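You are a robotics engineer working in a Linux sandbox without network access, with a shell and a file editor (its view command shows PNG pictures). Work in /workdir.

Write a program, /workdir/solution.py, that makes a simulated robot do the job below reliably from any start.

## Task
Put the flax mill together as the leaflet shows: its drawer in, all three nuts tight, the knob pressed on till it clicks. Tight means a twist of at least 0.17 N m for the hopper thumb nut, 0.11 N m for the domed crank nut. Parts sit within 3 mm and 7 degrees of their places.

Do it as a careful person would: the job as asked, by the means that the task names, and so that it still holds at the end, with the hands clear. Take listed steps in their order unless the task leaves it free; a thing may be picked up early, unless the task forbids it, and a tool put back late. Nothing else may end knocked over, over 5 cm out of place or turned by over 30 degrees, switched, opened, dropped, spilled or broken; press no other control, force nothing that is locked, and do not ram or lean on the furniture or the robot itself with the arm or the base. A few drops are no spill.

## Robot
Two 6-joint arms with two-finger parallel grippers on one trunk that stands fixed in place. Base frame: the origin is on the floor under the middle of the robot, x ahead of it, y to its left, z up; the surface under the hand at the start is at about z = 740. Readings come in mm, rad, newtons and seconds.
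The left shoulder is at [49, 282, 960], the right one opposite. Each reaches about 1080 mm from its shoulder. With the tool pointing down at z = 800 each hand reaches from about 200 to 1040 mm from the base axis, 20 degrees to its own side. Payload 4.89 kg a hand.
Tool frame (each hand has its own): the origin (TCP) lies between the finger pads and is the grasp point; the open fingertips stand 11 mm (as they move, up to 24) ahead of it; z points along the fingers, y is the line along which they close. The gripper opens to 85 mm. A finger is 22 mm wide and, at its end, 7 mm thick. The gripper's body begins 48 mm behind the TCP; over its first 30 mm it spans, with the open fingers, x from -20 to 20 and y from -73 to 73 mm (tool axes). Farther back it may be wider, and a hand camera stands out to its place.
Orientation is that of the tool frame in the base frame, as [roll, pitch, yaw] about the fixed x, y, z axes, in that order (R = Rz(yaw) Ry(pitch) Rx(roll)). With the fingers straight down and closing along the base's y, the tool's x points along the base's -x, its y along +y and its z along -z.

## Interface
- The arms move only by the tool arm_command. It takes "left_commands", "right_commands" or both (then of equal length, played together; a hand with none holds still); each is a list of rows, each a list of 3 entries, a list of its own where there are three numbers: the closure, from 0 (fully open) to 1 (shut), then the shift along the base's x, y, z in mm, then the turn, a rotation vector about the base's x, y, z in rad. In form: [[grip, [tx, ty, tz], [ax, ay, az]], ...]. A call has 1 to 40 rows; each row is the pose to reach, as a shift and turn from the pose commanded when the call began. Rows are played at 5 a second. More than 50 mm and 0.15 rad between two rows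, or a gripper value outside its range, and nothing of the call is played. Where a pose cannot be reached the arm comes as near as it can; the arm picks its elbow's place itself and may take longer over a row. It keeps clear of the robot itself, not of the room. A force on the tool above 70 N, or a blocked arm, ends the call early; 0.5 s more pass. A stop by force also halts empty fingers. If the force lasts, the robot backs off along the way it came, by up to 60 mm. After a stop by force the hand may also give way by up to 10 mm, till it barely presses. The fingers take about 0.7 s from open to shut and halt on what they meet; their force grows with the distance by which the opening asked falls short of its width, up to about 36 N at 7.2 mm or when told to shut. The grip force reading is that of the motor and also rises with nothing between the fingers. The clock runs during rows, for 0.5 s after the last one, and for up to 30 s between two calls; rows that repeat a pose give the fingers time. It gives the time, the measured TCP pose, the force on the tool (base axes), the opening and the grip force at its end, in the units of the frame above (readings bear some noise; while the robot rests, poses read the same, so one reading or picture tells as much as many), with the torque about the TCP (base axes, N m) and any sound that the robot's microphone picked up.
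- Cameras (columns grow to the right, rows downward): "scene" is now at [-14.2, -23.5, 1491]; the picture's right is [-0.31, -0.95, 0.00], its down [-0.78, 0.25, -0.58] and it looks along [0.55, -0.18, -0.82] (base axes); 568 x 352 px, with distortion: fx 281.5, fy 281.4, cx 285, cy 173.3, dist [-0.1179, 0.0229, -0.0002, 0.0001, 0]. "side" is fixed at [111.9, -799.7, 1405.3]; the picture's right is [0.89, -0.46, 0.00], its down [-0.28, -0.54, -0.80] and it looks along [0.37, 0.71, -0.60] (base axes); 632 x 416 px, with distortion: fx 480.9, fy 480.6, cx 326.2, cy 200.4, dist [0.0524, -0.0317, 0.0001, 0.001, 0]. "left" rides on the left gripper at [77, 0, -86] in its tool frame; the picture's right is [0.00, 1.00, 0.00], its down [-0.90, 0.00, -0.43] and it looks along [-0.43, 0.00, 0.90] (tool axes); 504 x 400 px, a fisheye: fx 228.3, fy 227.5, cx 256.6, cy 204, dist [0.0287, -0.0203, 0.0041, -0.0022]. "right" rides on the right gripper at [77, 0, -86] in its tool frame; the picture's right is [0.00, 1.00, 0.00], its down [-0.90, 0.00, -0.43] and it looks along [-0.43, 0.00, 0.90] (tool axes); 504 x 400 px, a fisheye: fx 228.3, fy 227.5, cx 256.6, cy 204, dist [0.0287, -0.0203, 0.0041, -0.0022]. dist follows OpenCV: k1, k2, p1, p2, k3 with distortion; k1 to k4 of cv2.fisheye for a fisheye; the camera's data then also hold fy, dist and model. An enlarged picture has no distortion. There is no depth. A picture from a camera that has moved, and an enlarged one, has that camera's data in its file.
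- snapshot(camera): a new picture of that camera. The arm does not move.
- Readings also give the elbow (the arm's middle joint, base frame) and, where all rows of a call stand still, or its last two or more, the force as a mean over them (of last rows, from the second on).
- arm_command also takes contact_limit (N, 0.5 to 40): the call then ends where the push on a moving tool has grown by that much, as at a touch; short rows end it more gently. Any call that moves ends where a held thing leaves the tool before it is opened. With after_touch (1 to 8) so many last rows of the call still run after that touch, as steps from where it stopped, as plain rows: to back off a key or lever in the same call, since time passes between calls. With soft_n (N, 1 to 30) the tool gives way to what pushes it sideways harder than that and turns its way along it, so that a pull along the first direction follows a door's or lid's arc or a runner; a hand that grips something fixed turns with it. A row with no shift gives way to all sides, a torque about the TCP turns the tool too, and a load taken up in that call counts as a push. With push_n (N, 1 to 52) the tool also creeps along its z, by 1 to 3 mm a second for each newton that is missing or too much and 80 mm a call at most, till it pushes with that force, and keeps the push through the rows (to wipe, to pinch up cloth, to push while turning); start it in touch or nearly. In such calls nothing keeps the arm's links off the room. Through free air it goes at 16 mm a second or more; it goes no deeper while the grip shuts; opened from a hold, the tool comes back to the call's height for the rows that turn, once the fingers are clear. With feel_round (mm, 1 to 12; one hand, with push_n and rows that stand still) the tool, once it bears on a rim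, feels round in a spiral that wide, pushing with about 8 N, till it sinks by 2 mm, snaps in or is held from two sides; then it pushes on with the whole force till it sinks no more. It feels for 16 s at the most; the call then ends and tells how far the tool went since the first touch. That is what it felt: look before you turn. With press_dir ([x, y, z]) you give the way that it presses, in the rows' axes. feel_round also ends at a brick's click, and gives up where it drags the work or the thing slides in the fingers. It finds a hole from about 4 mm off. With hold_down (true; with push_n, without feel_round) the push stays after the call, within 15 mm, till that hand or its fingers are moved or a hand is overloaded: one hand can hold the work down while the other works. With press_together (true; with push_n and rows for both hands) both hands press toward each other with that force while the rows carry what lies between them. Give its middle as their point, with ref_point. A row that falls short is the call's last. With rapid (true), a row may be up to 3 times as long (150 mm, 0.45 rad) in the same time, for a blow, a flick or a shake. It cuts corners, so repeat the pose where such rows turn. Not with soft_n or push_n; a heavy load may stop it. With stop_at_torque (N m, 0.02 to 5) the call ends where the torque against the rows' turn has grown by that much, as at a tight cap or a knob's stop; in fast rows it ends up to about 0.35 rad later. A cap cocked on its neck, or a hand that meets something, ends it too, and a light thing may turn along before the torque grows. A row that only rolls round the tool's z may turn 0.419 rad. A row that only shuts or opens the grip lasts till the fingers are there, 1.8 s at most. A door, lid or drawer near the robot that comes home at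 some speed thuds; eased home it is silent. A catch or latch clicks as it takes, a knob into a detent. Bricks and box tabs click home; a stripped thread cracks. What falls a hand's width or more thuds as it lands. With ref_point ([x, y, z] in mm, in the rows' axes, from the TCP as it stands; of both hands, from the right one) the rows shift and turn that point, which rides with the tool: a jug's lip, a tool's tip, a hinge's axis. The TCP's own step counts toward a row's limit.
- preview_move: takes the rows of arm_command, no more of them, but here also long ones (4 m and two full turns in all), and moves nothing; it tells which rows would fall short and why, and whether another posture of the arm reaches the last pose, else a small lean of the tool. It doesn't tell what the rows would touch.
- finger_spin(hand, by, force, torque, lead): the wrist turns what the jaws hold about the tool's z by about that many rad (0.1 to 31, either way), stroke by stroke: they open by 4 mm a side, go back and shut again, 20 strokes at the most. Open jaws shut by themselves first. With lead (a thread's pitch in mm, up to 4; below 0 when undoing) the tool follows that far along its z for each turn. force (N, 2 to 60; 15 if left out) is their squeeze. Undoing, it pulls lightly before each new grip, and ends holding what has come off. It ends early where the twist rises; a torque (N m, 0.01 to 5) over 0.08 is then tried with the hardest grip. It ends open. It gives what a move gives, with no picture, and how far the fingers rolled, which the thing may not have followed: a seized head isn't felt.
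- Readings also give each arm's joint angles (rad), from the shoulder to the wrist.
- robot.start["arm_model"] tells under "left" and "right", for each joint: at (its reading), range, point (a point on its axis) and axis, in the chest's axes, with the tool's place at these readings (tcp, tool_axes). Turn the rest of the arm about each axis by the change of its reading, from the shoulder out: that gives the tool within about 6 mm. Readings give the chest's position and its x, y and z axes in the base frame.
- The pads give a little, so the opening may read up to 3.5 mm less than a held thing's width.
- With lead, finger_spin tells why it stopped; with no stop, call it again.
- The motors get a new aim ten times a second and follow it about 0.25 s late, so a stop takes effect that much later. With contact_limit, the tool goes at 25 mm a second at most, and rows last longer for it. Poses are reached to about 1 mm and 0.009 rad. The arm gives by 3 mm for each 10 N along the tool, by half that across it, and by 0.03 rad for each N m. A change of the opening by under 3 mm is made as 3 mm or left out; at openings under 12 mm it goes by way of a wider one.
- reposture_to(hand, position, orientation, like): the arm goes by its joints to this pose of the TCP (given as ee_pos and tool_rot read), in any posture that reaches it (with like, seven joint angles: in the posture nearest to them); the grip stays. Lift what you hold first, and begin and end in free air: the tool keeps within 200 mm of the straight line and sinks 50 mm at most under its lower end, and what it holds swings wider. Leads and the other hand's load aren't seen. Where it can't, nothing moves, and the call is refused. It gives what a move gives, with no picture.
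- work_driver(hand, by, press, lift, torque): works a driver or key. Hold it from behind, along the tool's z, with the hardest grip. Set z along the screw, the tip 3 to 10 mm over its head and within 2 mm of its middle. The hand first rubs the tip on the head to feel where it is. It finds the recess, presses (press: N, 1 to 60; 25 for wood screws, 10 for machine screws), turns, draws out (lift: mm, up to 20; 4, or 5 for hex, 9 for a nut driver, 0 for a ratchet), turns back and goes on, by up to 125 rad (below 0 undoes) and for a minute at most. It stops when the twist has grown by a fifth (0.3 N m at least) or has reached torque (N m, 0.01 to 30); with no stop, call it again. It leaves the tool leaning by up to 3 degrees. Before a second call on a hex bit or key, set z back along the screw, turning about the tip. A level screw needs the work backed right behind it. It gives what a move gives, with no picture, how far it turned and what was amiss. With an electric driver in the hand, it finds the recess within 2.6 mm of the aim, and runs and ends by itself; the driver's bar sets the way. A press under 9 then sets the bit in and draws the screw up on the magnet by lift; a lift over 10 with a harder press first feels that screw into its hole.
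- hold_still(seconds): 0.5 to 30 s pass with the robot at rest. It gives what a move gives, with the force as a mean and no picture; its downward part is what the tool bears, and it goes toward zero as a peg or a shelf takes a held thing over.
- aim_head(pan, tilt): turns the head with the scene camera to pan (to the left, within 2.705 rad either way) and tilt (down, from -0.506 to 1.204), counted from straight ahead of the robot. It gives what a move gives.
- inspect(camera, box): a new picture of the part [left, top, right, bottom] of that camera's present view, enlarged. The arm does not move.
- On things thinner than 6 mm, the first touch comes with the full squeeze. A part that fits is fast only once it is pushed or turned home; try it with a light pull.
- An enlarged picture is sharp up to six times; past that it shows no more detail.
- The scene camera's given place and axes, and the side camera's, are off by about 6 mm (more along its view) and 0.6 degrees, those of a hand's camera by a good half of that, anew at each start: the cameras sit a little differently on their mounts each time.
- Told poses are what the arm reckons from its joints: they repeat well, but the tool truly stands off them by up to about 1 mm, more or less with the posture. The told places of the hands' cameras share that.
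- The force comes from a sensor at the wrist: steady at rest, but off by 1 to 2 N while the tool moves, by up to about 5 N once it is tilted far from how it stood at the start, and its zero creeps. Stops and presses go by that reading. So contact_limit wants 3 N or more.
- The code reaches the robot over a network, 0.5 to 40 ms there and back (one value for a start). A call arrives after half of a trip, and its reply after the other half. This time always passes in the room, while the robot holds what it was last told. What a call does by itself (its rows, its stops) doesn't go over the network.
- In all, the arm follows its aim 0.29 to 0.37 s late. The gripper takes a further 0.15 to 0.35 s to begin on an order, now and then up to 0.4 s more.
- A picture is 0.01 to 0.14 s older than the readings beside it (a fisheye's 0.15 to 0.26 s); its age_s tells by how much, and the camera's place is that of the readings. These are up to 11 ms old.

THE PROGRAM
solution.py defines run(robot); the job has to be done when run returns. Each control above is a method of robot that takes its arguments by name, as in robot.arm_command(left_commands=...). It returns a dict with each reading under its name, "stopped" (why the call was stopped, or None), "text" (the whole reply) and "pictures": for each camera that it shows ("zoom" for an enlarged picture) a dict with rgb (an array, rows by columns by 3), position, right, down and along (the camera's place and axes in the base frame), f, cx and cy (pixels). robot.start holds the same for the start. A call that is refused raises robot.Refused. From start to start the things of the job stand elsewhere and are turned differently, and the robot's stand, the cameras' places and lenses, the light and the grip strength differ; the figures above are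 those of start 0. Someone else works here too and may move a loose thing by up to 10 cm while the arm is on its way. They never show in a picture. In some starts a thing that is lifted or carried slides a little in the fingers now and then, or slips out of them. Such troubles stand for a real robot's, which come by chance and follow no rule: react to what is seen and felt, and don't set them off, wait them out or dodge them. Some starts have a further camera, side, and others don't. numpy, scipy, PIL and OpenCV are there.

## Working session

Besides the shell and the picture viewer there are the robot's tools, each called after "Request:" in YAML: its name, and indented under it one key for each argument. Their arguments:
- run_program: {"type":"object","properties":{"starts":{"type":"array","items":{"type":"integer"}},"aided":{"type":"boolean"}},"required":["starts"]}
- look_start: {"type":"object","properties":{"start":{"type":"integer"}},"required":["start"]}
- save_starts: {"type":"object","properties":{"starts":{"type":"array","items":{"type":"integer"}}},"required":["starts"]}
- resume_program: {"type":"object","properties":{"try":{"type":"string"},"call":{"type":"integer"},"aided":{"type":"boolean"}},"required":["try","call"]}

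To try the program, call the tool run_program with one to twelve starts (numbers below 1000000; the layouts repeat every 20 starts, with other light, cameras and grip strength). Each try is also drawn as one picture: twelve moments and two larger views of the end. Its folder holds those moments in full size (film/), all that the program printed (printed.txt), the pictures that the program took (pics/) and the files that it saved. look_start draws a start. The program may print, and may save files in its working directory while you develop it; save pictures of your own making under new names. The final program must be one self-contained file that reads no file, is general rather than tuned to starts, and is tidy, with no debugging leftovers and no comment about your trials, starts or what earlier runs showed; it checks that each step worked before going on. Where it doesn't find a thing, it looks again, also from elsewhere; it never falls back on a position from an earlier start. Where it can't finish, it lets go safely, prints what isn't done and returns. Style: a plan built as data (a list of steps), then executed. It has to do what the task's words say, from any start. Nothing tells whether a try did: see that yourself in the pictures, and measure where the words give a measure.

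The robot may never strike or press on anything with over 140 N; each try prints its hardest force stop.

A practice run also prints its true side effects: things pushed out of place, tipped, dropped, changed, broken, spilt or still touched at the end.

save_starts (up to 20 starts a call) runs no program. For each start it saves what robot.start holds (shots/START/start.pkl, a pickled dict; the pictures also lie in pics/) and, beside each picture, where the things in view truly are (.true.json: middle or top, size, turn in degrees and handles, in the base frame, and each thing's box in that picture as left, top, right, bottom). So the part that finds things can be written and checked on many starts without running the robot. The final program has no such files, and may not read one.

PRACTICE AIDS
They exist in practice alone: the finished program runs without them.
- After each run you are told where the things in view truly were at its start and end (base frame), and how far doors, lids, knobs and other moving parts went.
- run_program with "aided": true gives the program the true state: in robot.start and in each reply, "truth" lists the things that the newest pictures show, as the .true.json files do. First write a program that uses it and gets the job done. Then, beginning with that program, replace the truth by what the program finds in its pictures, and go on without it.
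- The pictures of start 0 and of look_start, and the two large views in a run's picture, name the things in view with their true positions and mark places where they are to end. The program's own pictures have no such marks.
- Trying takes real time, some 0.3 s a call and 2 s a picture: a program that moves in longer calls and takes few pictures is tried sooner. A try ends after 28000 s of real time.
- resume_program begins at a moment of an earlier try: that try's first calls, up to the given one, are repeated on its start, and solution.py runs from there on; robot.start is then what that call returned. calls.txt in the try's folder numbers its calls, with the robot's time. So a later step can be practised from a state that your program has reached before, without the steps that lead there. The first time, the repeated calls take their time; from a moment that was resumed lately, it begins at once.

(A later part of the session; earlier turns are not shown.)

View /workdir/dev/m_1032.png

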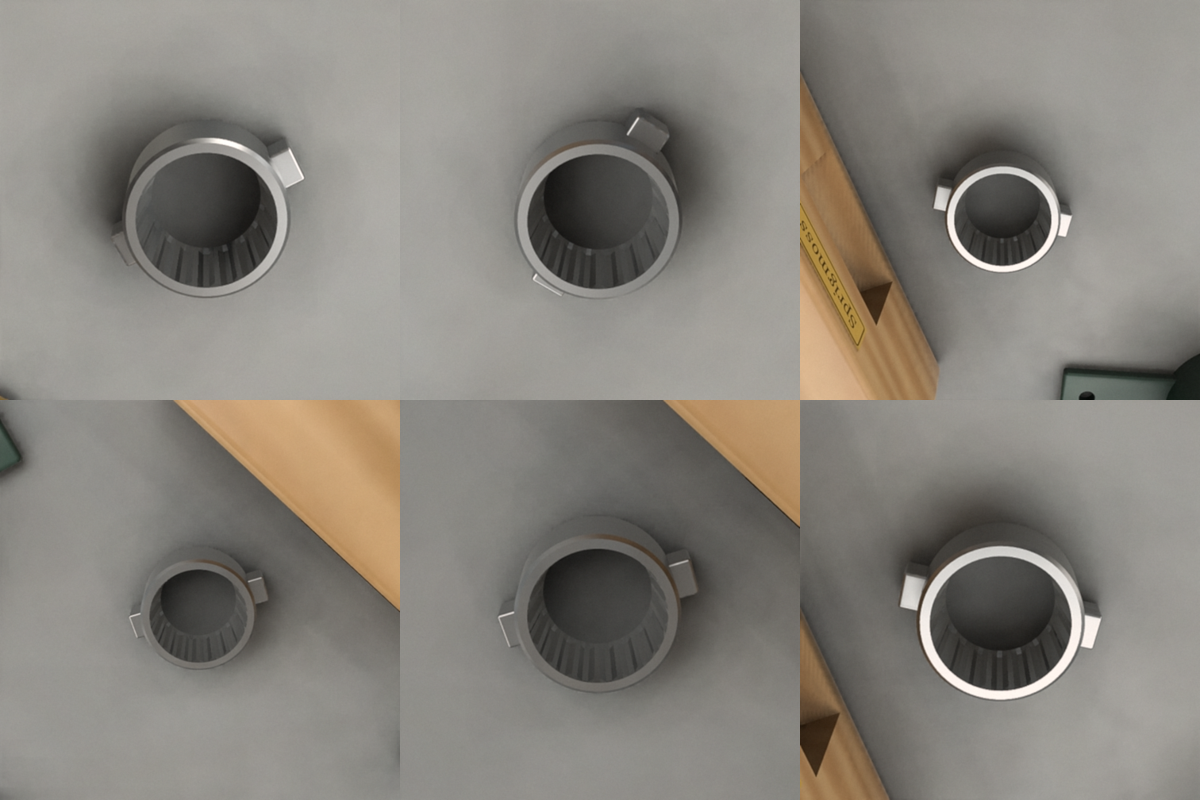

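Request:
run_program:
  starts: [1038,1039,1040,1041,1042,1043,1044,1045,1046,1047,1048,1049]

```text
start 1038: the program ran to its end; ended at 872 s after 501 calls; force stops 0; side effects: none; picture: runs/054_start1038/film.png
truly, at the start (base frame, mm): mill body middle [569.0, -17.0, 789.0], turned -45.0 degrees; burr ring middle [371.0, 72.0, 751.0], turned -45.0 degrees; burr spindle middle [485.0, 157.0, 792.0], turned 87.0 degrees; mill hopper middle [598.0, 287.0, 766.0], turned -129.0 degrees; flanged bush middle [521.0, -197.0, 751.0], turned -103.0 degrees; hopper cover middle [510.0, -374.0, 744.0], turned -25.0 degrees; spacer collar middle [389.0, -329.0, 745.0], turned 120.0 degrees; mill crank middle [535.0, -271.0, 752.0], turned -173.0 degrees; meal drawer middle [373.0, -80.0, 761.0], turned -122.0 degrees; hopper thumb nut middle [650.0, -389.0, 747.0], turned -76.0 degrees; hopper thumb nut middle [433.0, -390.0, 747.0], turned -50.0 degrees; domed crank nut middle [382.0, -193.0, 749.0], turned -95.0 degrees; crank knob middle [455.0, -274.0, 756.0], turned -111.0 degrees; leaflet middle [799.0, -128.0, 873.0], turned -96.0 degrees
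truly, at the end (base frame, mm): mill body middle [569.0, -18.0, 789.0], turned -45.0 degrees; burr ring middle [568.0, -18.0, 819.0], turned -45.0 degrees; burr spindle middle [569.0, -18.0, 860.0], turned -134.0 degrees; mill hopper middle [568.0, -18.0, 846.0], turned 135.0 degrees; flanged bush middle [568.0, -18.0, 872.0], turned -83.0 degrees; hopper cover middle [569.0, -18.0, 876.0], turned 20.0 degrees; spacer collar middle [569.0, -19.0, 888.0], turned 157.0 degrees; mill crank middle [595.0, -45.0, 903.0], turned -44.0 degrees; meal drawer middle [554.0, -31.0, 773.0], turned -45.0 degrees; hopper thumb nut middle [522.0, 29.0, 833.0], turned -118.0 degrees; hopper thumb nut middle [615.0, -65.0, 833.0], turned 0.0 degrees; domed crank nut middle [569.0, -19.0, 911.0], turned -116.0 degrees; crank knob middle [621.0, -70.0, 913.0], turned -81.0 degrees
Done: find the parts.
Done: start the drawer in its slot.
Done: push the drawer home.
Done: seat the burr ring.
Done: stand the spindle in the ring.
Done: put the hopper on.
Done: start the first thumb nut.
Done: tighten the first thumb nut.
Done: start the second thumb nut.
Done: tighten the second thumb nut.
Done: put the flanged bush in.
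Done: put the cover on.
Done: put the spacer collar on.
Done: put the crank on.
Done: start the domed nut.
Done: tighten the domed nut.
Done: set the knob on its pin.
Done: swing the crank to where the leaflet shows it.
Done: press the knob till it clicks.
Done: level the crank.
Done: take the hands away.

start 1039: the program ran to its end; ended at 837 s after 479 calls; force stops 0; side effects: none; picture: runs/054_start1039/film.png
truly, at the start (base frame, mm): mill body middle [365.0, 181.0, 789.0], turned 172.0 degrees; burr ring middle [606.0, 64.0, 751.0], turned -58.0 degrees; burr spindle middle [440.0, 32.0, 792.0], turned -147.0 degrees; mill hopper middle [520.0, 323.0, 766.0], turned -89.0 degrees; flanged bush middle [461.0, -109.0, 751.0], turned -79.0 degrees; hopper cover middle [365.0, -217.0, 744.0], turned -125.0 degrees; spacer collar middle [593.0, -128.0, 745.0], turned 59.0 degrees; mill crank middle [333.0, 17.0, 752.0], turned 103.0 degrees; meal drawer middle [389.0, 323.0, 761.0], turned 109.0 degrees; hopper thumb nut middle [418.0, -127.0, 747.0], turned -19.0 degrees; hopper thumb nut middle [593.0, -236.0, 747.0], turned -122.0 degrees; domed crank nut middle [488.0, -37.0, 749.0], turned -146.0 degrees; crank knob middle [519.0, 47.0, 756.0], turned -99.0 degrees; leaflet middle [808.0, 11.0, 873.0], turned -89.0 degrees
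truly, at the end (base frame, mm): mill body middle [362.0, 184.0, 789.0], turned 174.0 degrees; burr ring middle [362.0, 184.0, 819.0], turned -5.0 degrees; burr spindle middle [361.0, 184.0, 861.0], turned 172.0 degrees; mill hopper middle [361.0, 184.0, 846.0], turned 173.0 degrees; flanged bush middle [361.0, 184.0, 872.0], turned -53.0 degrees; hopper cover middle [361.0, 184.0, 876.0], turned -87.0 degrees; spacer collar middle [360.0, 184.0, 888.0], turned 97.0 degrees; mill crank middle [323.0, 189.0, 903.0], turned 172.0 degrees; meal drawer middle [364.0, 204.0, 773.0], turned 174.0 degrees; hopper thumb nut middle [427.0, 176.0, 833.0], turned -3.0 degrees; hopper thumb nut middle [296.0, 191.0, 833.0], turned -89.0 degrees; domed crank nut middle [360.0, 184.0, 911.0], turned -168.0 degrees; crank knob middle [287.0, 194.0, 912.0], turned -108.0 degrees
Done: find the parts.
Done: start the drawer in its slot.
Done: push the drawer home.
Done: seat the burr ring.
Done: stand the spindle in the ring.
Done: put the hopper on.
Done: start the first thumb nut.
Done: tighten the first thumb nut.
Done: start the second thumb nut.
Done: tighten the second thumb nut.
Done: put the flanged bush in.
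Done: put the cover on.
Done: put the spacer collar on.
Done: put the crank on.
Done: start the domed nut.
Done: tighten the domed nut.
Done: set the knob on its pin.
Done: swing the crank to where the leaflet shows it.
Done: press the knob till it clicks.
Done: level the crank.
Done: take the hands away.

start 1040: the program ran to its end; ended at 822 s after 472 calls; force stops 0; side effects: none; picture: runs/054_start1040/film.png
truly, at the start (base frame, mm): mill body middle [581.0, -113.0, 789.0], turned 111.0 degrees; burr ring middle [439.0, -99.0, 751.0], turned 149.0 degrees; burr spindle middle [714.0, 132.0, 792.0], turned 139.0 degrees; mill hopper middle [624.0, 77.0, 766.0], turned -89.0 degrees; flanged bush middle [409.0, -244.0, 751.0], turned -62.0 degrees; hopper cover middle [449.0, -457.0, 744.0], turned -62.0 degrees; spacer collar middle [401.0, 0.0, 745.0], turned 43.0 degrees; mill crank middle [639.0, -257.0, 752.0], turned -149.0 degrees; meal drawer middle [482.0, 165.0, 761.0], turned -62.0 degrees; hopper thumb nut middle [518.0, 19.0, 747.0], turned -58.0 degrees; hopper thumb nut middle [551.0, -262.0, 747.0], turned -152.0 degrees; domed crank nut middle [489.0, -349.0, 749.0], turned -130.0 degrees; crank knob middle [677.0, -381.0, 756.0], turned 52.0 degrees; leaflet middle [864.0, -155.0, 873.0], turned -90.0 degrees
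truly, at the end (base frame, mm): mill body middle [579.0, -114.0, 789.0], turned 111.0 degrees; burr ring middle [579.0, -114.0, 819.0], turned 111.0 degrees; burr spindle middle [579.0, -113.0, 861.0], turned 108.0 degrees; mill hopper middle [579.0, -113.0, 846.0], turned -69.0 degrees; flanged bush middle [579.0, -113.0, 872.0], turned -53.0 degrees; hopper cover middle [579.0, -113.0, 876.0], turned -25.0 degrees; spacer collar middle [579.0, -112.0, 888.0], turned 17.0 degrees; mill crank middle [567.0, -77.0, 902.0], turned 109.0 degrees; meal drawer middle [598.0, -106.0, 773.0], turned 111.0 degrees; hopper thumb nut middle [603.0, -175.0, 833.0], turned 146.0 degrees; hopper thumb nut middle [555.0, -52.0, 833.0], turned -153.0 degrees; domed crank nut middle [579.0, -112.0, 912.0], turned 58.0 degrees; crank knob middle [555.0, -42.0, 912.0], turned 90.0 degrees
Done: find the parts.
Done: start the drawer in its slot.
Done: push the drawer home.
Done: seat the burr ring.
Done: stand the spindle in the ring.
Done: put the hopper on.
Done: start the first thumb nut.
Done: tighten the first thumb nut.
Done: start the second thumb nut.
Done: tighten the second thumb nut.
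Done: put the flanged bush in.
Done: put the cover on.
Done: put the spacer collar on.
Done: put the crank on.
Done: start the domed nut.
Done: tighten the domed nut.
Done: set the knob on its pin.
Done: swing the crank to where the leaflet shows it.
Done: press the knob till it clicks.
Done: level the crank.
Done: take the hands away.

start 1041: the program ran to its end; ended at 900 s after 534 calls; force stops 0; side effects: none; picture: runs/054_start1041/film.png
truly, at the start (base frame, mm): mill body middle [515.0, 80.0, 789.0], turned -29.0 degrees; burr ring middle [670.0, 185.0, 751.0], turned -139.0 degrees; burr spindle middle [336.0, 88.0, 792.0], turned -121.0 degrees; mill hopper middle [617.0, 332.0, 766.0], turned -65.0 degrees; flanged bush middle [668.0, -143.0, 751.0], turned -117.0 degrees; hopper cover middle [380.0, -94.0, 744.0], turned 114.0 degrees; spacer collar middle [526.0, -264.0, 745.0], turned -103.0 degrees; mill crank middle [549.0, -68.0, 752.0], turned 175.0 degrees; meal drawer middle [439.0, 302.0, 761.0], turned 94.0 degrees; hopper thumb nut middle [674.0, -29.0, 747.0], turned -19.0 degrees; hopper thumb nut middle [664.0, -97.0, 747.0], turned 57.0 degrees; domed crank nut middle [463.0, -85.0, 749.0], turned -130.0 degrees; crank knob middle [480.0, -143.0, 756.0], turned 58.0 degrees; leaflet middle [842.0, 40.0, 873.0], turned -88.0 degrees
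truly, at the end (base frame, mm): mill body middle [515.0, 79.0, 789.0], turned -29.0 degrees; burr ring middle [515.0, 80.0, 819.0], turned 152.0 degrees; burr spindle middle [515.0, 80.0, 860.0], turned 62.0 degrees; mill hopper middle [515.0, 80.0, 846.0], turned -29.0 degrees; flanged bush middle [515.0, 80.0, 871.0], turned -106.0 degrees; hopper cover middle [515.0, 80.0, 876.0], turned 146.0 degrees; spacer collar middle [515.0, 80.0, 888.0], turned -76.0 degrees; mill crank middle [548.0, 63.0, 903.0], turned -28.0 degrees; meal drawer middle [505.0, 62.0, 773.0], turned -29.0 degrees; hopper thumb nut middle [457.0, 111.0, 833.0], turned -76.0 degrees; hopper thumb nut middle [573.0, 48.0, 833.0], turned 95.0 degrees; domed crank nut middle [516.0, 80.0, 911.0], turned 177.0 degrees; crank knob middle [580.0, 46.0, 913.0], turned 90.0 degrees; orange ring cup middle [390.0, -770.0, 754.0], turned -90.0 degrees; pink ring cup middle [495.0, -770.0, 754.0], turned -90.0 degrees
Done: find the parts.
Done: start the drawer in its slot.
Done: push the drawer home.
Done: seat the burr ring.
Done: stand the spindle in the ring.
Done: put the hopper on.
Done: start the first thumb nut.
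Done: tighten the first thumb nut.
Done: start the second thumb nut.
Done: tighten the second thumb nut.
Done: put the flanged bush in.
Done: put the cover on.
Done: put the spacer collar on.
Done: put the crank on.
Done: start the domed nut.
Done: tighten the domed nut.
Done: set the knob on its pin.
Done: swing the crank to where the leaflet shows it.
Done: press the knob till it clicks.
Done: level the crank.
Done: take the hands away.

start 1042: the program ran to its end; ended at 904 s after 529 calls; force stops 0; side effects: none; picture: runs/054_start1042/film.png
truly, at the start (base frame, mm): mill body middle [542.0, -43.0, 789.0], turned -101.0 degrees; burr ring middle [342.0, 68.0, 751.0], turned 4.0 degrees; burr spindle middle [323.0, 243.0, 792.0], turned -47.0 degrees; mill hopper middle [558.0, 248.0, 766.0], turned 116.0 degrees; flanged bush middle [370.0, -117.0, 751.0], turned 85.0 degrees; hopper cover middle [592.0, -298.0, 744.0], turned -55.0 degrees; spacer collar middle [416.0, 120.0, 745.0], turned 174.0 degrees; mill crank middle [333.0, -293.0, 752.0], turned 96.0 degrees; meal drawer middle [403.0, 237.0, 761.0], turned 179.0 degrees; hopper thumb nut middle [391.0, -234.0, 747.0], turned 118.0 degrees; hopper thumb nut middle [382.0, -393.0, 747.0], turned 95.0 degrees; domed crank nut middle [361.0, -38.0, 749.0], turned -177.0 degrees; crank knob middle [407.0, -2.0, 756.0], turned -78.0 degrees; leaflet middle [767.0, -179.0, 873.0], turned -93.0 degrees
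truly, at the end (base frame, mm): mill body middle [541.0, -43.0, 789.0], turned -100.0 degrees; burr ring middle [541.0, -43.0, 819.0], turned -99.0 degrees; burr spindle middle [542.0, -43.0, 860.0], turned 81.0 degrees; mill hopper middle [542.0, -43.0, 846.0], turned 80.0 degrees; flanged bush middle [542.0, -43.0, 872.0], turned 95.0 degrees; hopper cover middle [542.0, -43.0, 876.0], turned -35.0 degrees; spacer collar middle [542.0, -44.0, 888.0], turned 156.0 degrees; mill crank middle [536.0, -80.0, 903.0], turned -99.0 degrees; meal drawer middle [522.0, -39.0, 773.0], turned -100.0 degrees; hopper thumb nut middle [529.0, -108.0, 833.0], turned 11.0 degrees; hopper thumb nut middle [553.0, 22.0, 833.0], turned -169.0 degrees; domed crank nut middle [542.0, -44.0, 911.0], turned 115.0 degrees; crank knob middle [530.0, -116.0, 913.0], turned -138.0 degrees
Done: find the parts.
Done: start the drawer in its slot.
Done: push the drawer home.
Done: seat the burr ring.
Done: stand the spindle in the ring.
Done: put the hopper on.
Done: start the first thumb nut.
Done: tighten the first thumb nut.
Done: start the second thumb nut.
Done: tighten the second thumb nut.
Done: put the flanged bush in.
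Done: put the cover on.
Done: put the spacer collar on.
Done: put the crank on.
Done: start the domed nut.
Done: tighten the domed nut.
Done: set the knob on its pin.
Done: swing the crank to where the leaflet shows it.
Done: press the knob till it clicks.
Done: level the crank.
Done: take the hands away.

start 1043: the program ran to its end; ended at 840 s after 479 calls; force stops 0; side effects: none; picture: runs/054_start1043/film.png
truly, at the start (base frame, mm): mill body middle [584.0, -66.0, 789.0], turned -98.0 degrees; burr ring middle [377.0, -25.0, 751.0], turned -154.0 degrees; burr spindle middle [679.0, -52.0, 792.0], turned 14.0 degrees; mill hopper middle [616.0, 140.0, 766.0], turned -110.0 degrees; flanged bush middle [504.0, -216.0, 751.0], turned 20.0 degrees; hopper cover middle [388.0, -147.0, 744.0], turned -82.0 degrees; spacer collar middle [513.0, -338.0, 745.0], turned 176.0 degrees; mill crank middle [381.0, -348.0, 752.0], turned 85.0 degrees; meal drawer middle [460.0, 212.0, 761.0], turned -176.0 degrees; hopper thumb nut middle [679.0, -178.0, 747.0], turned 75.0 degrees; hopper thumb nut middle [623.0, -258.0, 747.0], turned 70.0 degrees; domed crank nut middle [545.0, -233.0, 749.0], turned 1.0 degrees; crank knob middle [596.0, -311.0, 756.0], turned 165.0 degrees; leaflet middle [850.0, -72.0, 873.0], turned -87.0 degrees
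truly, at the end (base frame, mm): mill body middle [581.0, -66.0, 789.0], turned -96.0 degrees; burr ring middle [582.0, -66.0, 819.0], turned -96.0 degrees; burr spindle middle [581.0, -66.0, 861.0], turned 174.0 degrees; mill hopper middle [582.0, -66.0, 846.0], turned -96.0 degrees; flanged bush middle [581.0, -66.0, 872.0], turned 37.0 degrees; hopper cover middle [582.0, -66.0, 876.0], turned -89.0 degrees; spacer collar middle [581.0, -67.0, 888.0], turned -139.0 degrees; mill crank middle [577.0, -104.0, 902.0], turned -96.0 degrees; meal drawer middle [562.0, -63.0, 773.0], turned -96.0 degrees; hopper thumb nut middle [574.0, -131.0, 833.0], turned -15.0 degrees; hopper thumb nut middle [589.0, 0.0, 833.0], turned -37.0 degrees; domed crank nut middle [581.0, -67.0, 912.0], turned -60.0 degrees; crank knob middle [573.0, -140.0, 912.0], turned -170.0 degrees
Done: find the parts.
Done: start the drawer in its slot.
Done: push the drawer home.
Done: seat the burr ring.
Done: stand the spindle in the ring.
Done: put the hopper on.
Done: start the first thumb nut.
Done: tighten the first thumb nut.
Done: start the second thumb nut.
Done: tighten the second thumb nut.
Done: put the flanged bush in.
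Done: put the cover on.
Done: put the spacer collar on.
Done: put the crank on.
Done: start the domed nut.
Done: tighten the domed nut.
Done: set the knob on its pin.
Done: swing the crank to where the leaflet shows it.
Done: press the knob till it clicks.
Done: level the crank.
Done: take the hands away.

start 1044: the program ran to its end; ended at 1180 s after 729 calls; force stops 0; side effects: none; picture: runs/054_start1044/film.png
truly, at the start (base frame, mm): mill body middle [499.0, -182.0, 789.0], turned -173.0 degrees; burr ring middle [271.0, 37.0, 751.0], turned 92.0 degrees; burr spindle middle [331.0, 264.0, 792.0], turned 44.0 degrees; mill hopper middle [461.0, 294.0, 766.0], turned -130.0 degrees; flanged bush middle [330.0, -165.0, 751.0], turned 112.0 degrees; hopper cover middle [252.0, -78.0, 744.0], turned 170.0 degrees; spacer collar middle [279.0, 105.0, 745.0], turned -167.0 degrees; mill crank middle [320.0, -52.0, 752.0], turned -78.0 degrees; meal drawer middle [537.0, 56.0, 761.0], turned 109.0 degrees; hopper thumb nut middle [335.0, -300.0, 747.0], turned 101.0 degrees; hopper thumb nut middle [568.0, -297.0, 747.0], turned -41.0 degrees; domed crank nut middle [519.0, -28.0, 749.0], turned -71.0 degrees; crank knob middle [420.0, 34.0, 756.0], turned 9.0 degrees; leaflet middle [738.0, -28.0, 873.0], turned -95.0 degrees
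truly, at the end (base frame, mm): mill body middle [499.0, -182.0, 789.0], turned -173.0 degrees; burr ring middle [499.0, -181.0, 819.0], turned 6.0 degrees; burr spindle middle [499.0, -182.0, 860.0], turned 97.0 degrees; mill hopper middle [500.0, -181.0, 846.0], turned -173.0 degrees; flanged bush middle [499.0, -181.0, 872.0], turned 106.0 degrees; hopper cover middle [500.0, -181.0, 876.0], turned 147.0 degrees; spacer collar middle [499.0, -182.0, 888.0], turned 165.0 degrees; mill crank middle [462.0, -185.0, 903.0], turned -173.0 degrees; meal drawer middle [496.0, -162.0, 773.0], turned -173.0 degrees; hopper thumb nut middle [564.0, -174.0, 833.0], turned -2.0 degrees; hopper thumb nut middle [433.0, -189.0, 833.0], turned -88.0 degrees; domed crank nut middle [499.0, -181.0, 911.0], turned -139.0 degrees; crank knob middle [426.0, -189.0, 913.0], turned -14.0 degrees
Done: find the parts.
Done: start the drawer in its slot.
Done: push the drawer home.
Done: seat the burr ring.
Done: stand the spindle in the ring.
Trying to put the hopper on: the hopper has left the fingers.
Done: put the hopper on.
Trying to start the first thumb nut: the thumb nut has left the fingers.
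Trying to start the first thumb nut: the thumb nut has left the fingers.
Done: start the first thumb nut.
Done: tighten the first thumb nut.
Done: start the second thumb nut.
Done: tighten the second thumb nut.
Done: put the flanged bush in.
Done: put the cover on.
Done: put the spacer collar on.
Done: put the crank on.
Done: start the domed nut.
Done: tighten the domed nut.
Done: set the knob on its pin.
Done: swing the crank to where the leaflet shows it.
Done: press the knob till it clicks.
Done: level the crank.
Done: take the hands away.

start 1045: the program ran to its end; ended at 1340 s after 825 calls; force stops 0; side effects: none; picture: runs/054_start1045/film.png
truly, at the start (base frame, mm): mill body middle [323.0, -27.0, 789.0], turned 155.0 degrees; burr ring middle [247.0, 317.0, 751.0], turned -12.0 degrees; burr spindle middle [406.0, 326.0, 792.0], turned 88.0 degrees; mill hopper middle [501.0, 284.0, 766.0], turned 87.0 degrees; flanged bush middle [242.0, -311.0, 751.0], turned 17.0 degrees; hopper cover middle [390.0, -228.0, 744.0], turned -29.0 degrees; spacer collar middle [453.0, 80.0, 745.0], turned 9.0 degrees; mill crank middle [473.0, -32.0, 752.0], turned 61.0 degrees; meal drawer middle [282.0, 169.0, 761.0], turned -171.0 degrees; hopper thumb nut middle [289.0, -271.0, 747.0], turned 104.0 degrees; hopper thumb nut middle [550.0, -196.0, 747.0], turned -49.0 degrees; domed crank nut middle [550.0, -72.0, 749.0], turned -52.0 degrees; crank knob middle [455.0, -139.0, 756.0], turned 135.0 degrees; leaflet middle [723.0, 121.0, 873.0], turned -99.0 degrees
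truly, at the end (base frame, mm): mill body middle [323.0, -29.0, 789.0], turned 156.0 degrees; burr ring middle [323.0, -29.0, 819.0], turned 157.0 degrees; burr spindle middle [323.0, -29.0, 860.0], turned 66.0 degrees; mill hopper middle [324.0, -29.0, 846.0], turned -24.0 degrees; flanged bush middle [323.0, -29.0, 872.0], turned 142.0 degrees; hopper cover middle [323.0, -29.0, 876.0], turned -69.0 degrees; spacer collar middle [323.0, -29.0, 888.0], turned 23.0 degrees; mill crank middle [290.0, -14.0, 903.0], turned 156.0 degrees; meal drawer middle [330.0, -11.0, 773.0], turned 156.0 degrees; hopper thumb nut middle [383.0, -56.0, 833.0], turned 69.0 degrees; hopper thumb nut middle [263.0, -2.0, 833.0], turned -68.0 degrees; domed crank nut middle [323.0, -29.0, 911.0], turned 155.0 degrees; crank knob middle [257.0, 1.0, 914.0], turned 156.0 degrees
Done: find the parts.
Done: start the drawer in its slot.
Done: push the drawer home.
Trying to seat the burr ring: the ring has left the fingers.
Done: seat the burr ring.
Done: stand the spindle in the ring.
Trying to put the hopper on: the hopper is not where it was.
Done: put the hopper on.
Done: start the first thumb nut.
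Done: tighten the first thumb nut.
Done: start the second thumb nut.
Done: tighten the second thumb nut.
Done: put the flanged bush in.
Done: put the cover on.
Trying to put the spacer collar on: the collar has left the fingers.
Done: put the spacer collar on.
Done: put the crank on.
Done: start the domed nut.
Done: tighten the domed nut.
Done: set the knob on its pin.
Done: swing the crank to where the leaflet shows it.
Done: press the knob till it clicks.
Done: level the crank.
Done: take the hands away.

start 1046: the program ran to its end; ended at 950 s after 575 calls; force stops 0; side effects: none; picture: runs/054_start1046/film.png
truly, at the start (base frame, mm): mill body middle [539.0, -86.0, 789.0], turned 11.0 degrees; burr ring middle [313.0, -123.0, 751.0], turned 76.0 degrees; burr spindle middle [397.0, -164.0, 792.0], turned -65.0 degrees; mill hopper middle [633.0, 191.0, 766.0], turned -97.0 degrees; flanged bush middle [403.0, -86.0, 751.0], turned 132.0 degrees; hopper cover middle [544.0, -340.0, 744.0], turned 157.0 degrees; spacer collar middle [407.0, -224.0, 745.0], turned -70.0 degrees; mill crank middle [689.0, -294.0, 752.0], turned -64.0 degrees; meal drawer middle [380.0, 320.0, 761.0], turned 105.0 degrees; hopper thumb nut middle [282.0, -194.0, 747.0], turned -24.0 degrees; hopper thumb nut middle [488.0, -438.0, 747.0], turned -144.0 degrees; domed crank nut middle [431.0, -305.0, 749.0], turned -124.0 degrees; crank knob middle [343.0, -56.0, 756.0], turned -155.0 degrees; leaflet middle [812.0, 5.0, 873.0], turned -88.0 degrees
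truly, at the end (base frame, mm): mill body middle [538.0, -85.0, 789.0], turned 11.0 degrees; burr ring middle [538.0, -86.0, 819.0], turned 9.0 degrees; burr spindle middle [538.0, -85.0, 860.0], turned -169.0 degrees; mill hopper middle [537.0, -85.0, 846.0], turned -169.0 degrees; flanged bush middle [538.0, -85.0, 872.0], turned 127.0 degrees; hopper cover middle [538.0, -85.0, 876.0], turned -176.0 degrees; spacer collar middle [539.0, -85.0, 888.0], turned -77.0 degrees; mill crank middle [575.0, -77.0, 903.0], turned 11.0 degrees; meal drawer middle [541.0, -105.0, 773.0], turned 11.0 degrees; hopper thumb nut middle [603.0, -73.0, 833.0], turned -24.0 degrees; hopper thumb nut middle [473.0, -98.0, 833.0], turned -115.0 degrees; domed crank nut middle [539.0, -85.0, 911.0], turned -72.0 degrees; crank knob middle [611.0, -70.0, 912.0], turned -157.0 degrees
Done: find the parts.
Trying to start the drawer in its slot: the drawer is not where it was.
Done: start the drawer in its slot.
Done: push the drawer home.
Done: seat the burr ring.
Done: stand the spindle in the ring.
Done: put the hopper on.
Done: start the first thumb nut.
Done: tighten the first thumb nut.
Done: start the second thumb nut.
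Done: tighten the second thumb nut.
Done: put the flanged bush in.
Done: put the cover on.
Done: put the spacer collar on.
Done: put the crank on.
Done: start the domed nut.
Done: tighten the domed nut.
Done: set the knob on its pin.
Done: swing the crank to where the leaflet shows it.
Done: press the knob till it clicks.
Done: level the crank.
Done: take the hands away.

start 1047: the program ran to its end; ended at 1184 s after 710 calls; force stops 0; side effects: none; picture: runs/054_start1047/film.png
truly, at the start (base frame, mm): mill body middle [514.0, -50.0, 789.0], turned 95.0 degrees; burr ring middle [260.0, 188.0, 751.0], turned 162.0 degrees; burr spindle middle [369.0, 38.0, 792.0], turned -159.0 degrees; mill hopper middle [425.0, 181.0, 766.0], turned -99.0 degrees; flanged bush middle [363.0, -255.0, 751.0], turned -13.0 degrees; hopper cover middle [451.0, -302.0, 744.0], turned 7.0 degrees; spacer collar middle [254.0, -192.0, 745.0], turned 88.0 degrees; mill crank middle [548.0, 210.0, 752.0], turned -48.0 degrees; meal drawer middle [274.0, 366.0, 761.0], turned -175.0 degrees; hopper thumb nut middle [371.0, -151.0, 747.0], turned -29.0 degrees; hopper thumb nut middle [520.0, 137.0, 747.0], turned -15.0 degrees; domed crank nut middle [477.0, -176.0, 749.0], turned 35.0 degrees; crank knob middle [344.0, -17.0, 756.0], turned -156.0 degrees; leaflet middle [743.0, 63.0, 873.0], turned -91.0 degrees
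truly, at the end (base frame, mm): mill body middle [450.0, -56.0, 789.0], turned 97.0 degrees; burr ring middle [450.0, -56.0, 819.0], turned 98.0 degrees; burr spindle middle [451.0, -55.0, 860.0], turned -173.0 degrees; mill hopper middle [451.0, -56.0, 846.0], turned -83.0 degrees; flanged bush middle [451.0, -56.0, 872.0], turned 12.0 degrees; hopper cover middle [450.0, -56.0, 876.0], turned 42.0 degrees; spacer collar middle [451.0, -55.0, 888.0], turned 102.0 degrees; mill crank middle [446.0, -18.0, 903.0], turned 97.0 degrees; meal drawer middle [470.0, -53.0, 773.0], turned 97.0 degrees; hopper thumb nut middle [443.0, 10.0, 833.0], turned -136.0 degrees; hopper thumb nut middle [458.0, -122.0, 833.0], turned -53.0 degrees; domed crank nut middle [451.0, -54.0, 911.0], turned 98.0 degrees; crank knob middle [442.0, 18.0, 913.0], turned 136.0 degrees
Done: find the parts.
Done: start the drawer in its slot.
Done: push the drawer home.
Done: seat the burr ring.
Done: stand the spindle in the ring.
Done: put the hopper on.
Done: start the first thumb nut.
Done: tighten the first thumb nut.
Done: start the second thumb nut.
Done: tighten the second thumb nut.
Done: put the flanged bush in.
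Done: put the cover on.
Trying to put the spacer collar on: the collar has left the fingers.
Done: put the spacer collar on.
Trying to put the crank on: the crank has left the fingers.
Done: put the crank on.
Done: start the domed nut.
Done: tighten the domed nut.
Done: set the knob on its pin.
Done: swing the crank to where the leaflet shows it.
Done: press the knob till it clicks.
Done: level the crank.
Done: take the hands away.

start 1048: the program ran to its end; ended at 914 s after 535 calls; force stops 0; side effects: none; picture: runs/054_start1048/film.png
truly, at the start (base frame, mm): mill body middle [461.0, -45.0, 789.0], turned -88.0 degrees; burr ring middle [497.0, 94.0, 751.0], turned 173.0 degrees; burr spindle middle [437.0, -182.0, 792.0], turned 161.0 degrees; mill hopper middle [497.0, 253.0, 766.0], turned 93.0 degrees; flanged bush middle [505.0, -246.0, 751.0], turned -16.0 degrees; hopper cover middle [269.0, -111.0, 744.0], turned -143.0 degrees; spacer collar middle [578.0, -326.0, 745.0], turned 50.0 degrees; mill crank middle [261.0, -312.0, 752.0], turned -75.0 degrees; meal drawer middle [356.0, 173.0, 761.0], turned 14.0 degrees; hopper thumb nut middle [374.0, -104.0, 747.0], turned -52.0 degrees; hopper thumb nut middle [345.0, -51.0, 747.0], turned 34.0 degrees; domed crank nut middle [412.0, -278.0, 749.0], turned -1.0 degrees; crank knob middle [573.0, -122.0, 756.0], turned 153.0 degrees; leaflet middle [753.0, -44.0, 873.0], turned -92.0 degrees
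truly, at the end (base frame, mm): mill body middle [460.0, -45.0, 789.0], turned -88.0 degrees; burr ring middle [460.0, -46.0, 819.0], turned 94.0 degrees; burr spindle middle [460.0, -45.0, 860.0], turned 3.0 degrees; mill hopper middle [460.0, -45.0, 846.0], turned 93.0 degrees; flanged bush middle [460.0, -45.0, 872.0], turned 1.0 degrees; hopper cover middle [460.0, -45.0, 876.0], turned 158.0 degrees; spacer collar middle [460.0, -45.0, 888.0], turned 94.0 degrees; mill crank middle [462.0, -82.0, 903.0], turned -87.0 degrees; meal drawer middle [440.0, -46.0, 773.0], turned -87.0 degrees; hopper thumb nut middle [463.0, -111.0, 833.0], turned -147.0 degrees; hopper thumb nut middle [457.0, 21.0, 833.0], turned -171.0 degrees; domed crank nut middle [460.0, -46.0, 911.0], turned -51.0 degrees; crank knob middle [464.0, -119.0, 913.0], turned 170.0 degrees
Done: find the parts.
Done: start the drawer in its slot.
Done: push the drawer home.
Done: seat the burr ring.
Done: stand the spindle in the ring.
Done: put the hopper on.
Done: start the first thumb nut.
Done: tighten the first thumb nut.
Done: start the second thumb nut.
Done: tighten the second thumb nut.
Done: put the flanged bush in.
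Done: put the cover on.
Done: put the spacer collar on.
Done: put the crank on.
Done: start the domed nut.
Done: tighten the domed nut.
Done: set the knob on its pin.
Done: swing the crank to where the leaflet shows it.
Done: press the knob till it clicks.
Done: level the crank.
Done: take the hands away.

start 1049: the program ran to its end; ended at 972 s after 557 calls; force stops 0; side effects: none; picture: runs/054_start1049/film.png
truly, at the start (base frame, mm): mill body middle [707.0, -12.0, 789.0], turned -88.0 degrees; burr ring middle [762.0, 186.0, 751.0], turned -82.0 degrees; burr spindle middle [576.0, -246.0, 792.0], turned -12.0 degrees; mill hopper middle [773.0, 323.0, 766.0], turned -159.0 degrees; flanged bush middle [581.0, -138.0, 751.0], turned 132.0 degrees; hopper cover middle [590.0, 57.0, 744.0], turned 29.0 degrees; spacer collar middle [790.0, -205.0, 745.0], turned 95.0 degrees; mill crank middle [512.0, -329.0, 752.0], turned 147.0 degrees; meal drawer middle [581.0, 225.0, 761.0], turned -43.0 degrees; hopper thumb nut middle [627.0, -345.0, 747.0], turned -7.0 degrees; hopper thumb nut middle [501.0, 114.0, 747.0], turned 74.0 degrees; domed crank nut middle [589.0, -296.0, 749.0], turned -56.0 degrees; crank knob middle [803.0, 25.0, 756.0], turned 169.0 degrees
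truly, at the end (base frame, mm): mill body middle [706.0, -12.0, 789.0], turned -87.0 degrees; burr ring middle [706.0, -12.0, 819.0], turned -86.0 degrees; burr spindle middle [706.0, -12.0, 860.0], turned 92.0 degrees; mill hopper middle [706.0, -11.0, 846.0], turned 93.0 degrees; flanged bush middle [706.0, -12.0, 872.0], turned 148.0 degrees; hopper cover middle [706.0, -12.0, 876.0], turned 18.0 degrees; spacer collar middle [706.0, -13.0, 888.0], turned 130.0 degrees; mill crank middle [707.0, -49.0, 903.0], turned -88.0 degrees; meal drawer middle [686.0, -12.0, 773.0], turned -87.0 degrees; hopper thumb nut middle [709.0, -78.0, 833.0], turned -82.0 degrees; hopper thumb nut middle [703.0, 54.0, 833.0], turned 79.0 degrees; domed crank nut middle [706.0, -13.0, 911.0], turned -81.0 degrees; crank knob middle [708.0, -86.0, 913.0], turned 172.0 degrees
Done: find the parts.
Done: start the drawer in its slot.
Done: push the drawer home.
Trying to seat the burr ring: the ring is not where it was.
Done: seat the burr ring.
Done: stand the spindle in the ring.
Done: put the hopper on.
Done: start the first thumb nut.
Done: tighten the first thumb nut.
Done: start the second thumb nut.
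Done: tighten the second thumb nut.
Done: put the flanged bush in.
Done: put the cover on.
Done: put the spacer collar on.
Done: put the crank on.
Done: start the domed nut.
Done: tighten the domed nut.
Done: set the knob on its pin.
Done: swing the crank to where the leaflet shows it.
Done: press the knob till it clicks.
Done: level the crank.
Done: take the hands away.
```

```bash
cd /workdir && ls dev | tr '\n' ' ' && echo && cat dev/tail.py && for f in dev/x_*.py; do echo "== $f: $(head -c 300 $f | tr '\n' ' ')"; done
```

```text
b1.pkl b1.py b2.py base.py build.py cam3R.pkl cases.pkl e.py e1.py e10.py e11.py e12.py e13.py e14.py e15.py e2.py e3.py e4.py e5.py e6.py e7.py e8.py e81.py e82.py e83.py e84.py e9.py ed.py ed1.py ed2.py ed3.py ed4.py ex.py fin.py g1.py g10.py g11.py g12.py g2.py g3.py g4.py g5.py g6.py g7.py g8.out g8.pkl g8.py g8_old.pkl g9.py h1.py h2.py hull.py k1.py k2.py l1.py l2.py l3.py layouts.py lg.py m1.py m2.py m3.py m4.py m5.py m6.pkl m6.py m7.py m8.pkl m8.py m9.py m_1032.png meas.py mem.py mont.py off.py om1.py p1.py p2.py p3.py p4.py pm.py prog.py r1.py rec.py s1.py s2.py s3.py s4.py s5.py s6.py s7.py shapes.py sheet.py sl.py solution_final_1d75.py solution_final_33a7.py solution_final_df5f.py t1.py t2.py t3.py t4.py t5.py tail.py v1.py v2.py v3.py v4.py v5.py x_drop.py x_fast.py x_full.py x_hold.py x_lev.py x_mill.py x_prev.py x_pull.py x_show.py 


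# ================================================================ DEV TAIL
import pickle, time, base64, zlib, traceback, sys, faulthandler, resource
_LOGF = open('log.txt', 'w')
faulthandler.enable(_LOGF)
np.set_printoptions(precision=1, suppress=True, linewidth=200)
RESUME = None
STOP_AFTER = None
_NAME = {'mill body': 'body', 'meal drawer': 'drawer', 'burr ring': 'ring', 'burr spindle': 'spindle', 'mill hopper': 'hopper', 'flanged bush': 'bush', 'hopper cover': 'cover', 'spacer collar': 'collar', 'mill crank': 'crank', 'hopper thumb nut': 'thumb nut', 'domed crank nut': 'domed nut', 'crank knob': 'knob', 'leaflet': 'leaflet'}
_OFF = {'crank': shift(-35.3), 'drawer': shift(y=-32), 'leaflet': turn(z=pi / 2) @ shift(-96.5)}
_LOG, _CALLS, _JOB, _TRUTH = [], [], [], {}


def _log(*a):
    _LOGF.write(' '.join(str(x) for x in a) + '\n')
    _LOGF.flush()


def _fmt(F):
    return 'None' if F is None else '%s y%.1f t%.1f' % (F[:3, 3], np.degrees(yaw_of(F)), np.degrees(tilt_of(F)))


def _state(job, full=False):
    names = {id(t): n for n, t in job.things.items()}
    s = {'things': {n: {k: v for k, v in vars(t).items()} for n, t in job.things.items()}, 'hands': []}
    for h in job.hands:
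        d = {k: v for k, v in vars(h).items() if k not in ('robot', 'lens', 'camera', 'load', 'text', 'arm')}
        d.update(_load=names.get(id(h.load)), _cam=dict(vars(h.camera)))
        s['hands'].append(d)
    s['job'] = {k: v for k, v in vars(job).items() if k not in ('hands', 'things', 'leaflet', 'body', 'survey', 'robot', 'refusal', 'drawer', 'crank', 'knob', 'turner')}
    s['turner'] = job.turner and job.turner.side
    if full and job.survey is not None:
        s['inland'] = np.minimum(job.survey.inland, 255).astype(np.uint8)
    return pickle.loads(pickle.dumps(s))


def _restore(job, s, readings=False):
    for n, d in s['things'].items():
        vars(job.things[n]).update(d)
    for h, d in zip(job.hands, s['hands']):
        vars(h).update({k: v for k, v in d.items() if k[0] != '_' and (readings or k not in ('tool', 'opening', 'force', 'torque'))})
        h.load = job.things.get(d['_load'])
        vars(h.camera).update(d['_cam'])
    vars(job).update(s['job'])
    job.turner = next((h for h in job.hands if h.side == s.get('turner')), None)
    if 'inland' in s:
        job.survey = Survey.__new__(Survey)
        job.survey.inland = s['inland'].astype(float)


def _vs(thing):
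    if thing.frame is None:
        return thing.kind + ' None'
    out = '%s %s' % (thing.kind, _fmt(thing.frame))
    ts = _TRUTH.get(thing.kind)
    if ts:
        Fs = [(pose(t['centre'][:2] + [t['foot_top_z'][0]], np.radians(t['yaw'])) @ _OFF.get(thing.kind, np.eye(4)), t) for t in ts[1]]
        F, t = min(Fs, key=lambda f: apart(f[0], thing.frame))
        per = thing.shape.period
        out += ' ERR %s y%.1f tt%s%s' % ((thing.frame - F)[:3, 3], np.degrees(wrap(yaw_of(thing.frame) - yaw_of(F), per)) if per else 0, t.get('tilt'), '' if ts[0] == _REC[0].n else ' (old)')
    return out


def _truehold(h):
    ts = h.load and _TRUTH.get(h.load.kind)
    if not ts:
        return ''
    t = min(ts[1], key=lambda t: norm(np.array(t['centre']) - h.tool[:3, 3]))
    return 'HOLD %s' % apply(inv(h.tool), t['centre'])


class _Recorder:
    def __init__(s, robot, first):
        s._r, s.start, s.Refused, s.n, s.cpu = robot, robot.start, robot.Refused, first, time.process_time()
        s.clock = robot.start['clock']

    def __getattr__(s, name):
        def call(**kw):
            s.n += 1
            where = '>'.join(f.name for f in traceback.extract_stack()[:-1] if f.name not in ('call', 'run', 'w', 'play', '<module>', '<listcomp>', '<genexpr>', 'pictures', 'act', 'carry_out', 'move', 'look', 'use', 'fetch', 'put_on', 'start_drawer', 'get_bearings') and f.filename == _FILE)
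            state = _state(_JOB[0]) if name == 'inspect' else None
            cpu = time.process_time() - s.cpu
            try:
                r = getattr(s._r, name)(**kw)
            except s.Refused as e:
                _log('#%d' % s.n, where, 'REFUSED', e)
                s.n -= 1
                raise
            s.cpu = time.process_time()
            s.clock = r.get('clock', s.clock)
            light = {k: v for k, v in r.items() if k not in ('pictures', 'text', 'arm_model')}
            light['pictures'] = {c: {k: v for k, v in p.items() if k != 'rgb'} for c, p in (r.get('pictures') or {}).items()}
            _CALLS.append((s.n, name, where, kw, light, state))
            t = r.get('truth') or []
            t = t.get('things', t) if isinstance(t, dict) else t
            if name == 'inspect':
                for k in set(x['name'] for x in t if x['name'] in _NAME):
                    _TRUTH[_NAME[k]] = (s.n, [x for x in t if x['name'] == k])
            line = '#%d t%.0f%s %s' % (s.n, s.clock, ' cpu%.0f' % cpu if cpu > 3 else '', where)
            if name == 'preview_move':
                if 'short' in r['text']:
                    _log(line, r['text'][:150])
                return r
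            if name == 'inspect':
                _log(line, 'PIC', kw['camera'][0], kw['box'])
                return r
            for side in ('left', 'right'):
                if side + '_commands' in kw or kw.get('hand') == side:
                    T = pose(r[side + '_ee_pos'], rot=Rotation.from_euler('xyz', r[side + '_tool_rot']).as_matrix())
                    line += ' %s%d %s y%.0f o%.1f F%s T%s' % (side[0].upper(), len(kw.get(side + '_commands', [])), T[:3, 3], np.degrees(yaw_of(T)), r[side + '_opening'], np.array(r[side + '_ft_force']), np.array2string(np.array(r[side + '_torque']), precision=2))
            line += ''.join(' %s=%s' % (k[:7], v) for k, v in kw.items() if not k.endswith('_commands'))
            extra = [l for l in r['text'].split('\n') if l and not l.startswith(('left_', 'right_', 'chest', 'head ', 'clock', 'truth', 'left joints allow', 'right joints allow'))]
            _log(line, ' | '.join(extra).replace(' hand)', ')').replace('stopped in row', 'STOP').replace('the force on the tool changed by as much as was asked', 'TOUCH').replace("; the commanded pose now lies on the row's line, as far along as the tool got", '')[:260])
            return r
        return call


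_REC, _FILE = [], _log.__code__.co_filename


def _after(cls, name, what):
    if not hasattr(cls, name):
        return
    f = getattr(cls, name)

    def w(self, *a, **k):
        r = f(self, *a, **k)
        _log('   =', name, what(self, r, *a))
        return r
    setattr(cls, name, w)


def _scored(name):
    f = globals()[name]

    def w(*a, **k):
        r = f(*a, **k)
        if len(a[0]) == 1 and len(a[0][0].pictures) == 1:
            _log('     ', name, next((n for n, s in SHAPES.items() if s is a[1]), 'mill'), '%.2f' % r[0], 'moved', (r[1] - a[2])[:3, 3])
        return r
    globals()[name] = w


_scored('match')
_after(Bench, 'find_mill', lambda s, r, *a: '%s MB %d' % (r, resource.getrusage(resource.RUSAGE_SELF).ru_maxrss // 1024))
_after(Bench, 'sight', lambda s, r, h, t, *a: '%s %s' % (r, _vs(t)))
_after(Bench, 'sight_mill', lambda s, r, *a: _vs(s.body))
_after(Bench, 'sight_load', lambda s, r, h, *a: '%s %s' % (_vs(h.load), _truehold(h)))
_after(Bench, 'pick', lambda s, r, h, t, *a: '%s score %.2f %s %s' % (r, h.pictured_score, _vs(t), _truehold(h)))
_after(Bench, 'set_up_camera', lambda s, r, h: '%s mount %s %s %s' % (np.round(100 * r), h.camera.mount[:3, 3], Rotation.from_matrix(h.camera.mount[:3, :3]).as_rotvec(degrees=True), _vs(s.body)))
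_after(Bench, 'look_round', lambda s, r, *a: '\n' + '\n'.join('        ' + _vs(t) for t in s.things.values()))
_FOUND, _best_of = [[]], best_of


def best_of(found):
    _FOUND[0] = list(found)
    return _best_of(_FOUND[0])


_after(Bench, 'examine', lambda s, r, t: '%s %s' % (sorted([round(float(f[0]), 2) for f in _FOUND[0]])[::-1][:4], _vs(t)))
_after(Bench, 'find_on_mill', lambda s, r, t: '%s %s' % (sorted([round(float(f[0]), 2) for f in _FOUND[0]])[::-1][:4], _vs(t)))
_after(Job, 'is_seated', lambda s, r, h, t, *a: '%s %s' % (r, _vs(t)))
_after(Job, 'inspect_host', lambda s, r, h, host, *a: _vs(host))


class _Stop(BaseException):
    pass


_run, _Job, _print = run, Job, print


def print(*a):
    _log('PRINT', *a)
    if not str(a[0]).startswith('Done'):
        _print('#%d' % _REC[0].n, *a)


def run(robot):
    global PLAN
    resume = pickle.loads(zlib.decompress(base64.b64decode(RESUME))) if RESUME else None
    rec = _Recorder(robot, resume['call'] if resume else 0)
    _REC.append(rec)
    if resume:
        rec.start = dict(resume['start'], **{k: v for k, v in robot.start.items() if k not in ('pictures', 'arm_model')})
    start = {k: v for k, v in rec.start.items() if k != 'pictures'}
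    start['pictures'] = {c: dict(p, rgb=np.zeros(p['rgb'].shape, np.uint8)) for c, p in rec.start['pictures'].items() if c in ('left', 'right')}
    init, states, last = Job.__init__, {}, [None]

    def w(self, r):
        init(self, r)
        _JOB.append(self)
        if resume:
            _restore(self, resume['state'])
    Job.__init__ = w

    def wrapped(k, step):
        def act(job, *a):
            if k not in states:
                states[k] = {'call': rec.n, 'state': _state(job, True), 'step': k}
            if STOP_AFTER is not None and k > STOP_AFTER:
                raise _Stop()
            _log('STEP', k, step.what)
            last[0] = k
            return step.action(job, *a)
        return Step(**dict(vars(step), action=act))
    first = resume['step'] if resume else 0
    PLAN = [wrapped(k, s) if k >= first else Step(**dict(vars(s), action=lambda *a: None)) for k, s in enumerate(PLAN)]
    try:
        _run(rec)
    except _Stop:
        pass
    except Exception:
        _log(traceback.format_exc())
        _print(traceback.format_exc()[-700:])
    finally:
        _print('last step', last[0], 'calls', rec.n, 'clock', rec.clock, 'MB', resource.getrusage(resource.RUSAGE_SELF).ru_maxrss // 1024)
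        open('rec.pkl', 'wb').write(zlib.compress(pickle.dumps({'calls': _CALLS, 'states': states, 'start': start})))
== dev/x_drop.py:  import random   def _true_tilt(job, hand, thing):     hand.look(thing.middle, 60)     ts = _TRUTH.get(thing.kind)     return min(ts[1], key=lambda t: norm(np.array(t['centre']) - thing.middle))['tilt']   def drop(job, name, state):     thing = job.things[name]     rnd = random.Random(int(job.body.f
== dev/x_fast.py:  def _quick(self, name, twist):     hand = next(h for h in self.hands if h.load)     self.release(hand) def _quick_run(self, twist):     self.hand.open(self.width + 9) Screwing.run = _quick_run 
== dev/x_full.py:  SQUEEZE = 85 
== dev/x_hold.py:  _sl = Job.sight_load _ERRS = {'thumb nut': [(-5.5, 0, 0), (0, 0, 0), (12, 0, 0)], 'domed nut': [(5, 0, 0), (0, 0, 3.5)]}   def _sight_load(self, hand):     _sl(self, hand)     errs = _ERRS.get(hand.load.kind)     if errs:         e = errs.pop(0)         hand.load.frame = shift(*e) @ hand.load.frame
== dev/x_lev.py:  def _tr(tag, hand):     r=_CALLS[-1][4]     if not any(x['name']=='mill crank' for x in r['truth']): r=hand.robot.snapshot(camera='scene')     _print(tag, ' '.join('%s %s z%s t%s;'%(_NAME[x['name']][:4],x['centre'][:2],x['foot_top_z'],x['tilt']) for x in r['truth'] if _NAME.get(x['name']) in ('cran
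== dev/x_mill.py:  import random   def _where(job, hand, thing, near):     hand.look(near, 150)     ts = _TRUTH.get(thing.kind)     if not ts:         return None     return [(np.round(apply(inv(job.body.frame), t['centre'])).tolist(), t['tilt']) for t in ts[1]]   def drop(job, name, state):     thing = job.things[na
== dev/x_prev.py:   def _run(robot):     job = Job(robot)     hand = job.hands[0]     job.park(job.hands[1])     hand.move(pose([500, 250, 1000]) @ DOWN, opening=30)     t0 = time.time(); n = 0     for s in (0.9, -0.9):         _print('pitch', s, 'lean of the wrist: out, out-left, left, in-left, in, in-right, right, 
== dev/x_pull.py:  def pull(job):     for h in job.hands:         h.aim = h.tool         h.tare = h.force     _print('fast', job.holds_fast(job.knob), [c[4]['right_ft_force'] for c in _CALLS[-18:] if c[1] == 'arm_command'])     _print([[(x['centre'][2], x.get('tilt')) for x in c[4]['truth'] if x['name'] in ('crank kn
== dev/x_show.py:  def _go(hand, goal):     n = int(max(norm((goal - hand.aim)[:3, 3]) / 45, norm(rotation_between(hand.aim, goal)) / 0.14)) + 1     a = hand.aim     hand.play([(hand.closure, between(a, goal, (k + 1) / n)) for k in range(n)] + [(hand.closure, goal)] * 2)   def show(job, name):     thing = job.things[
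```

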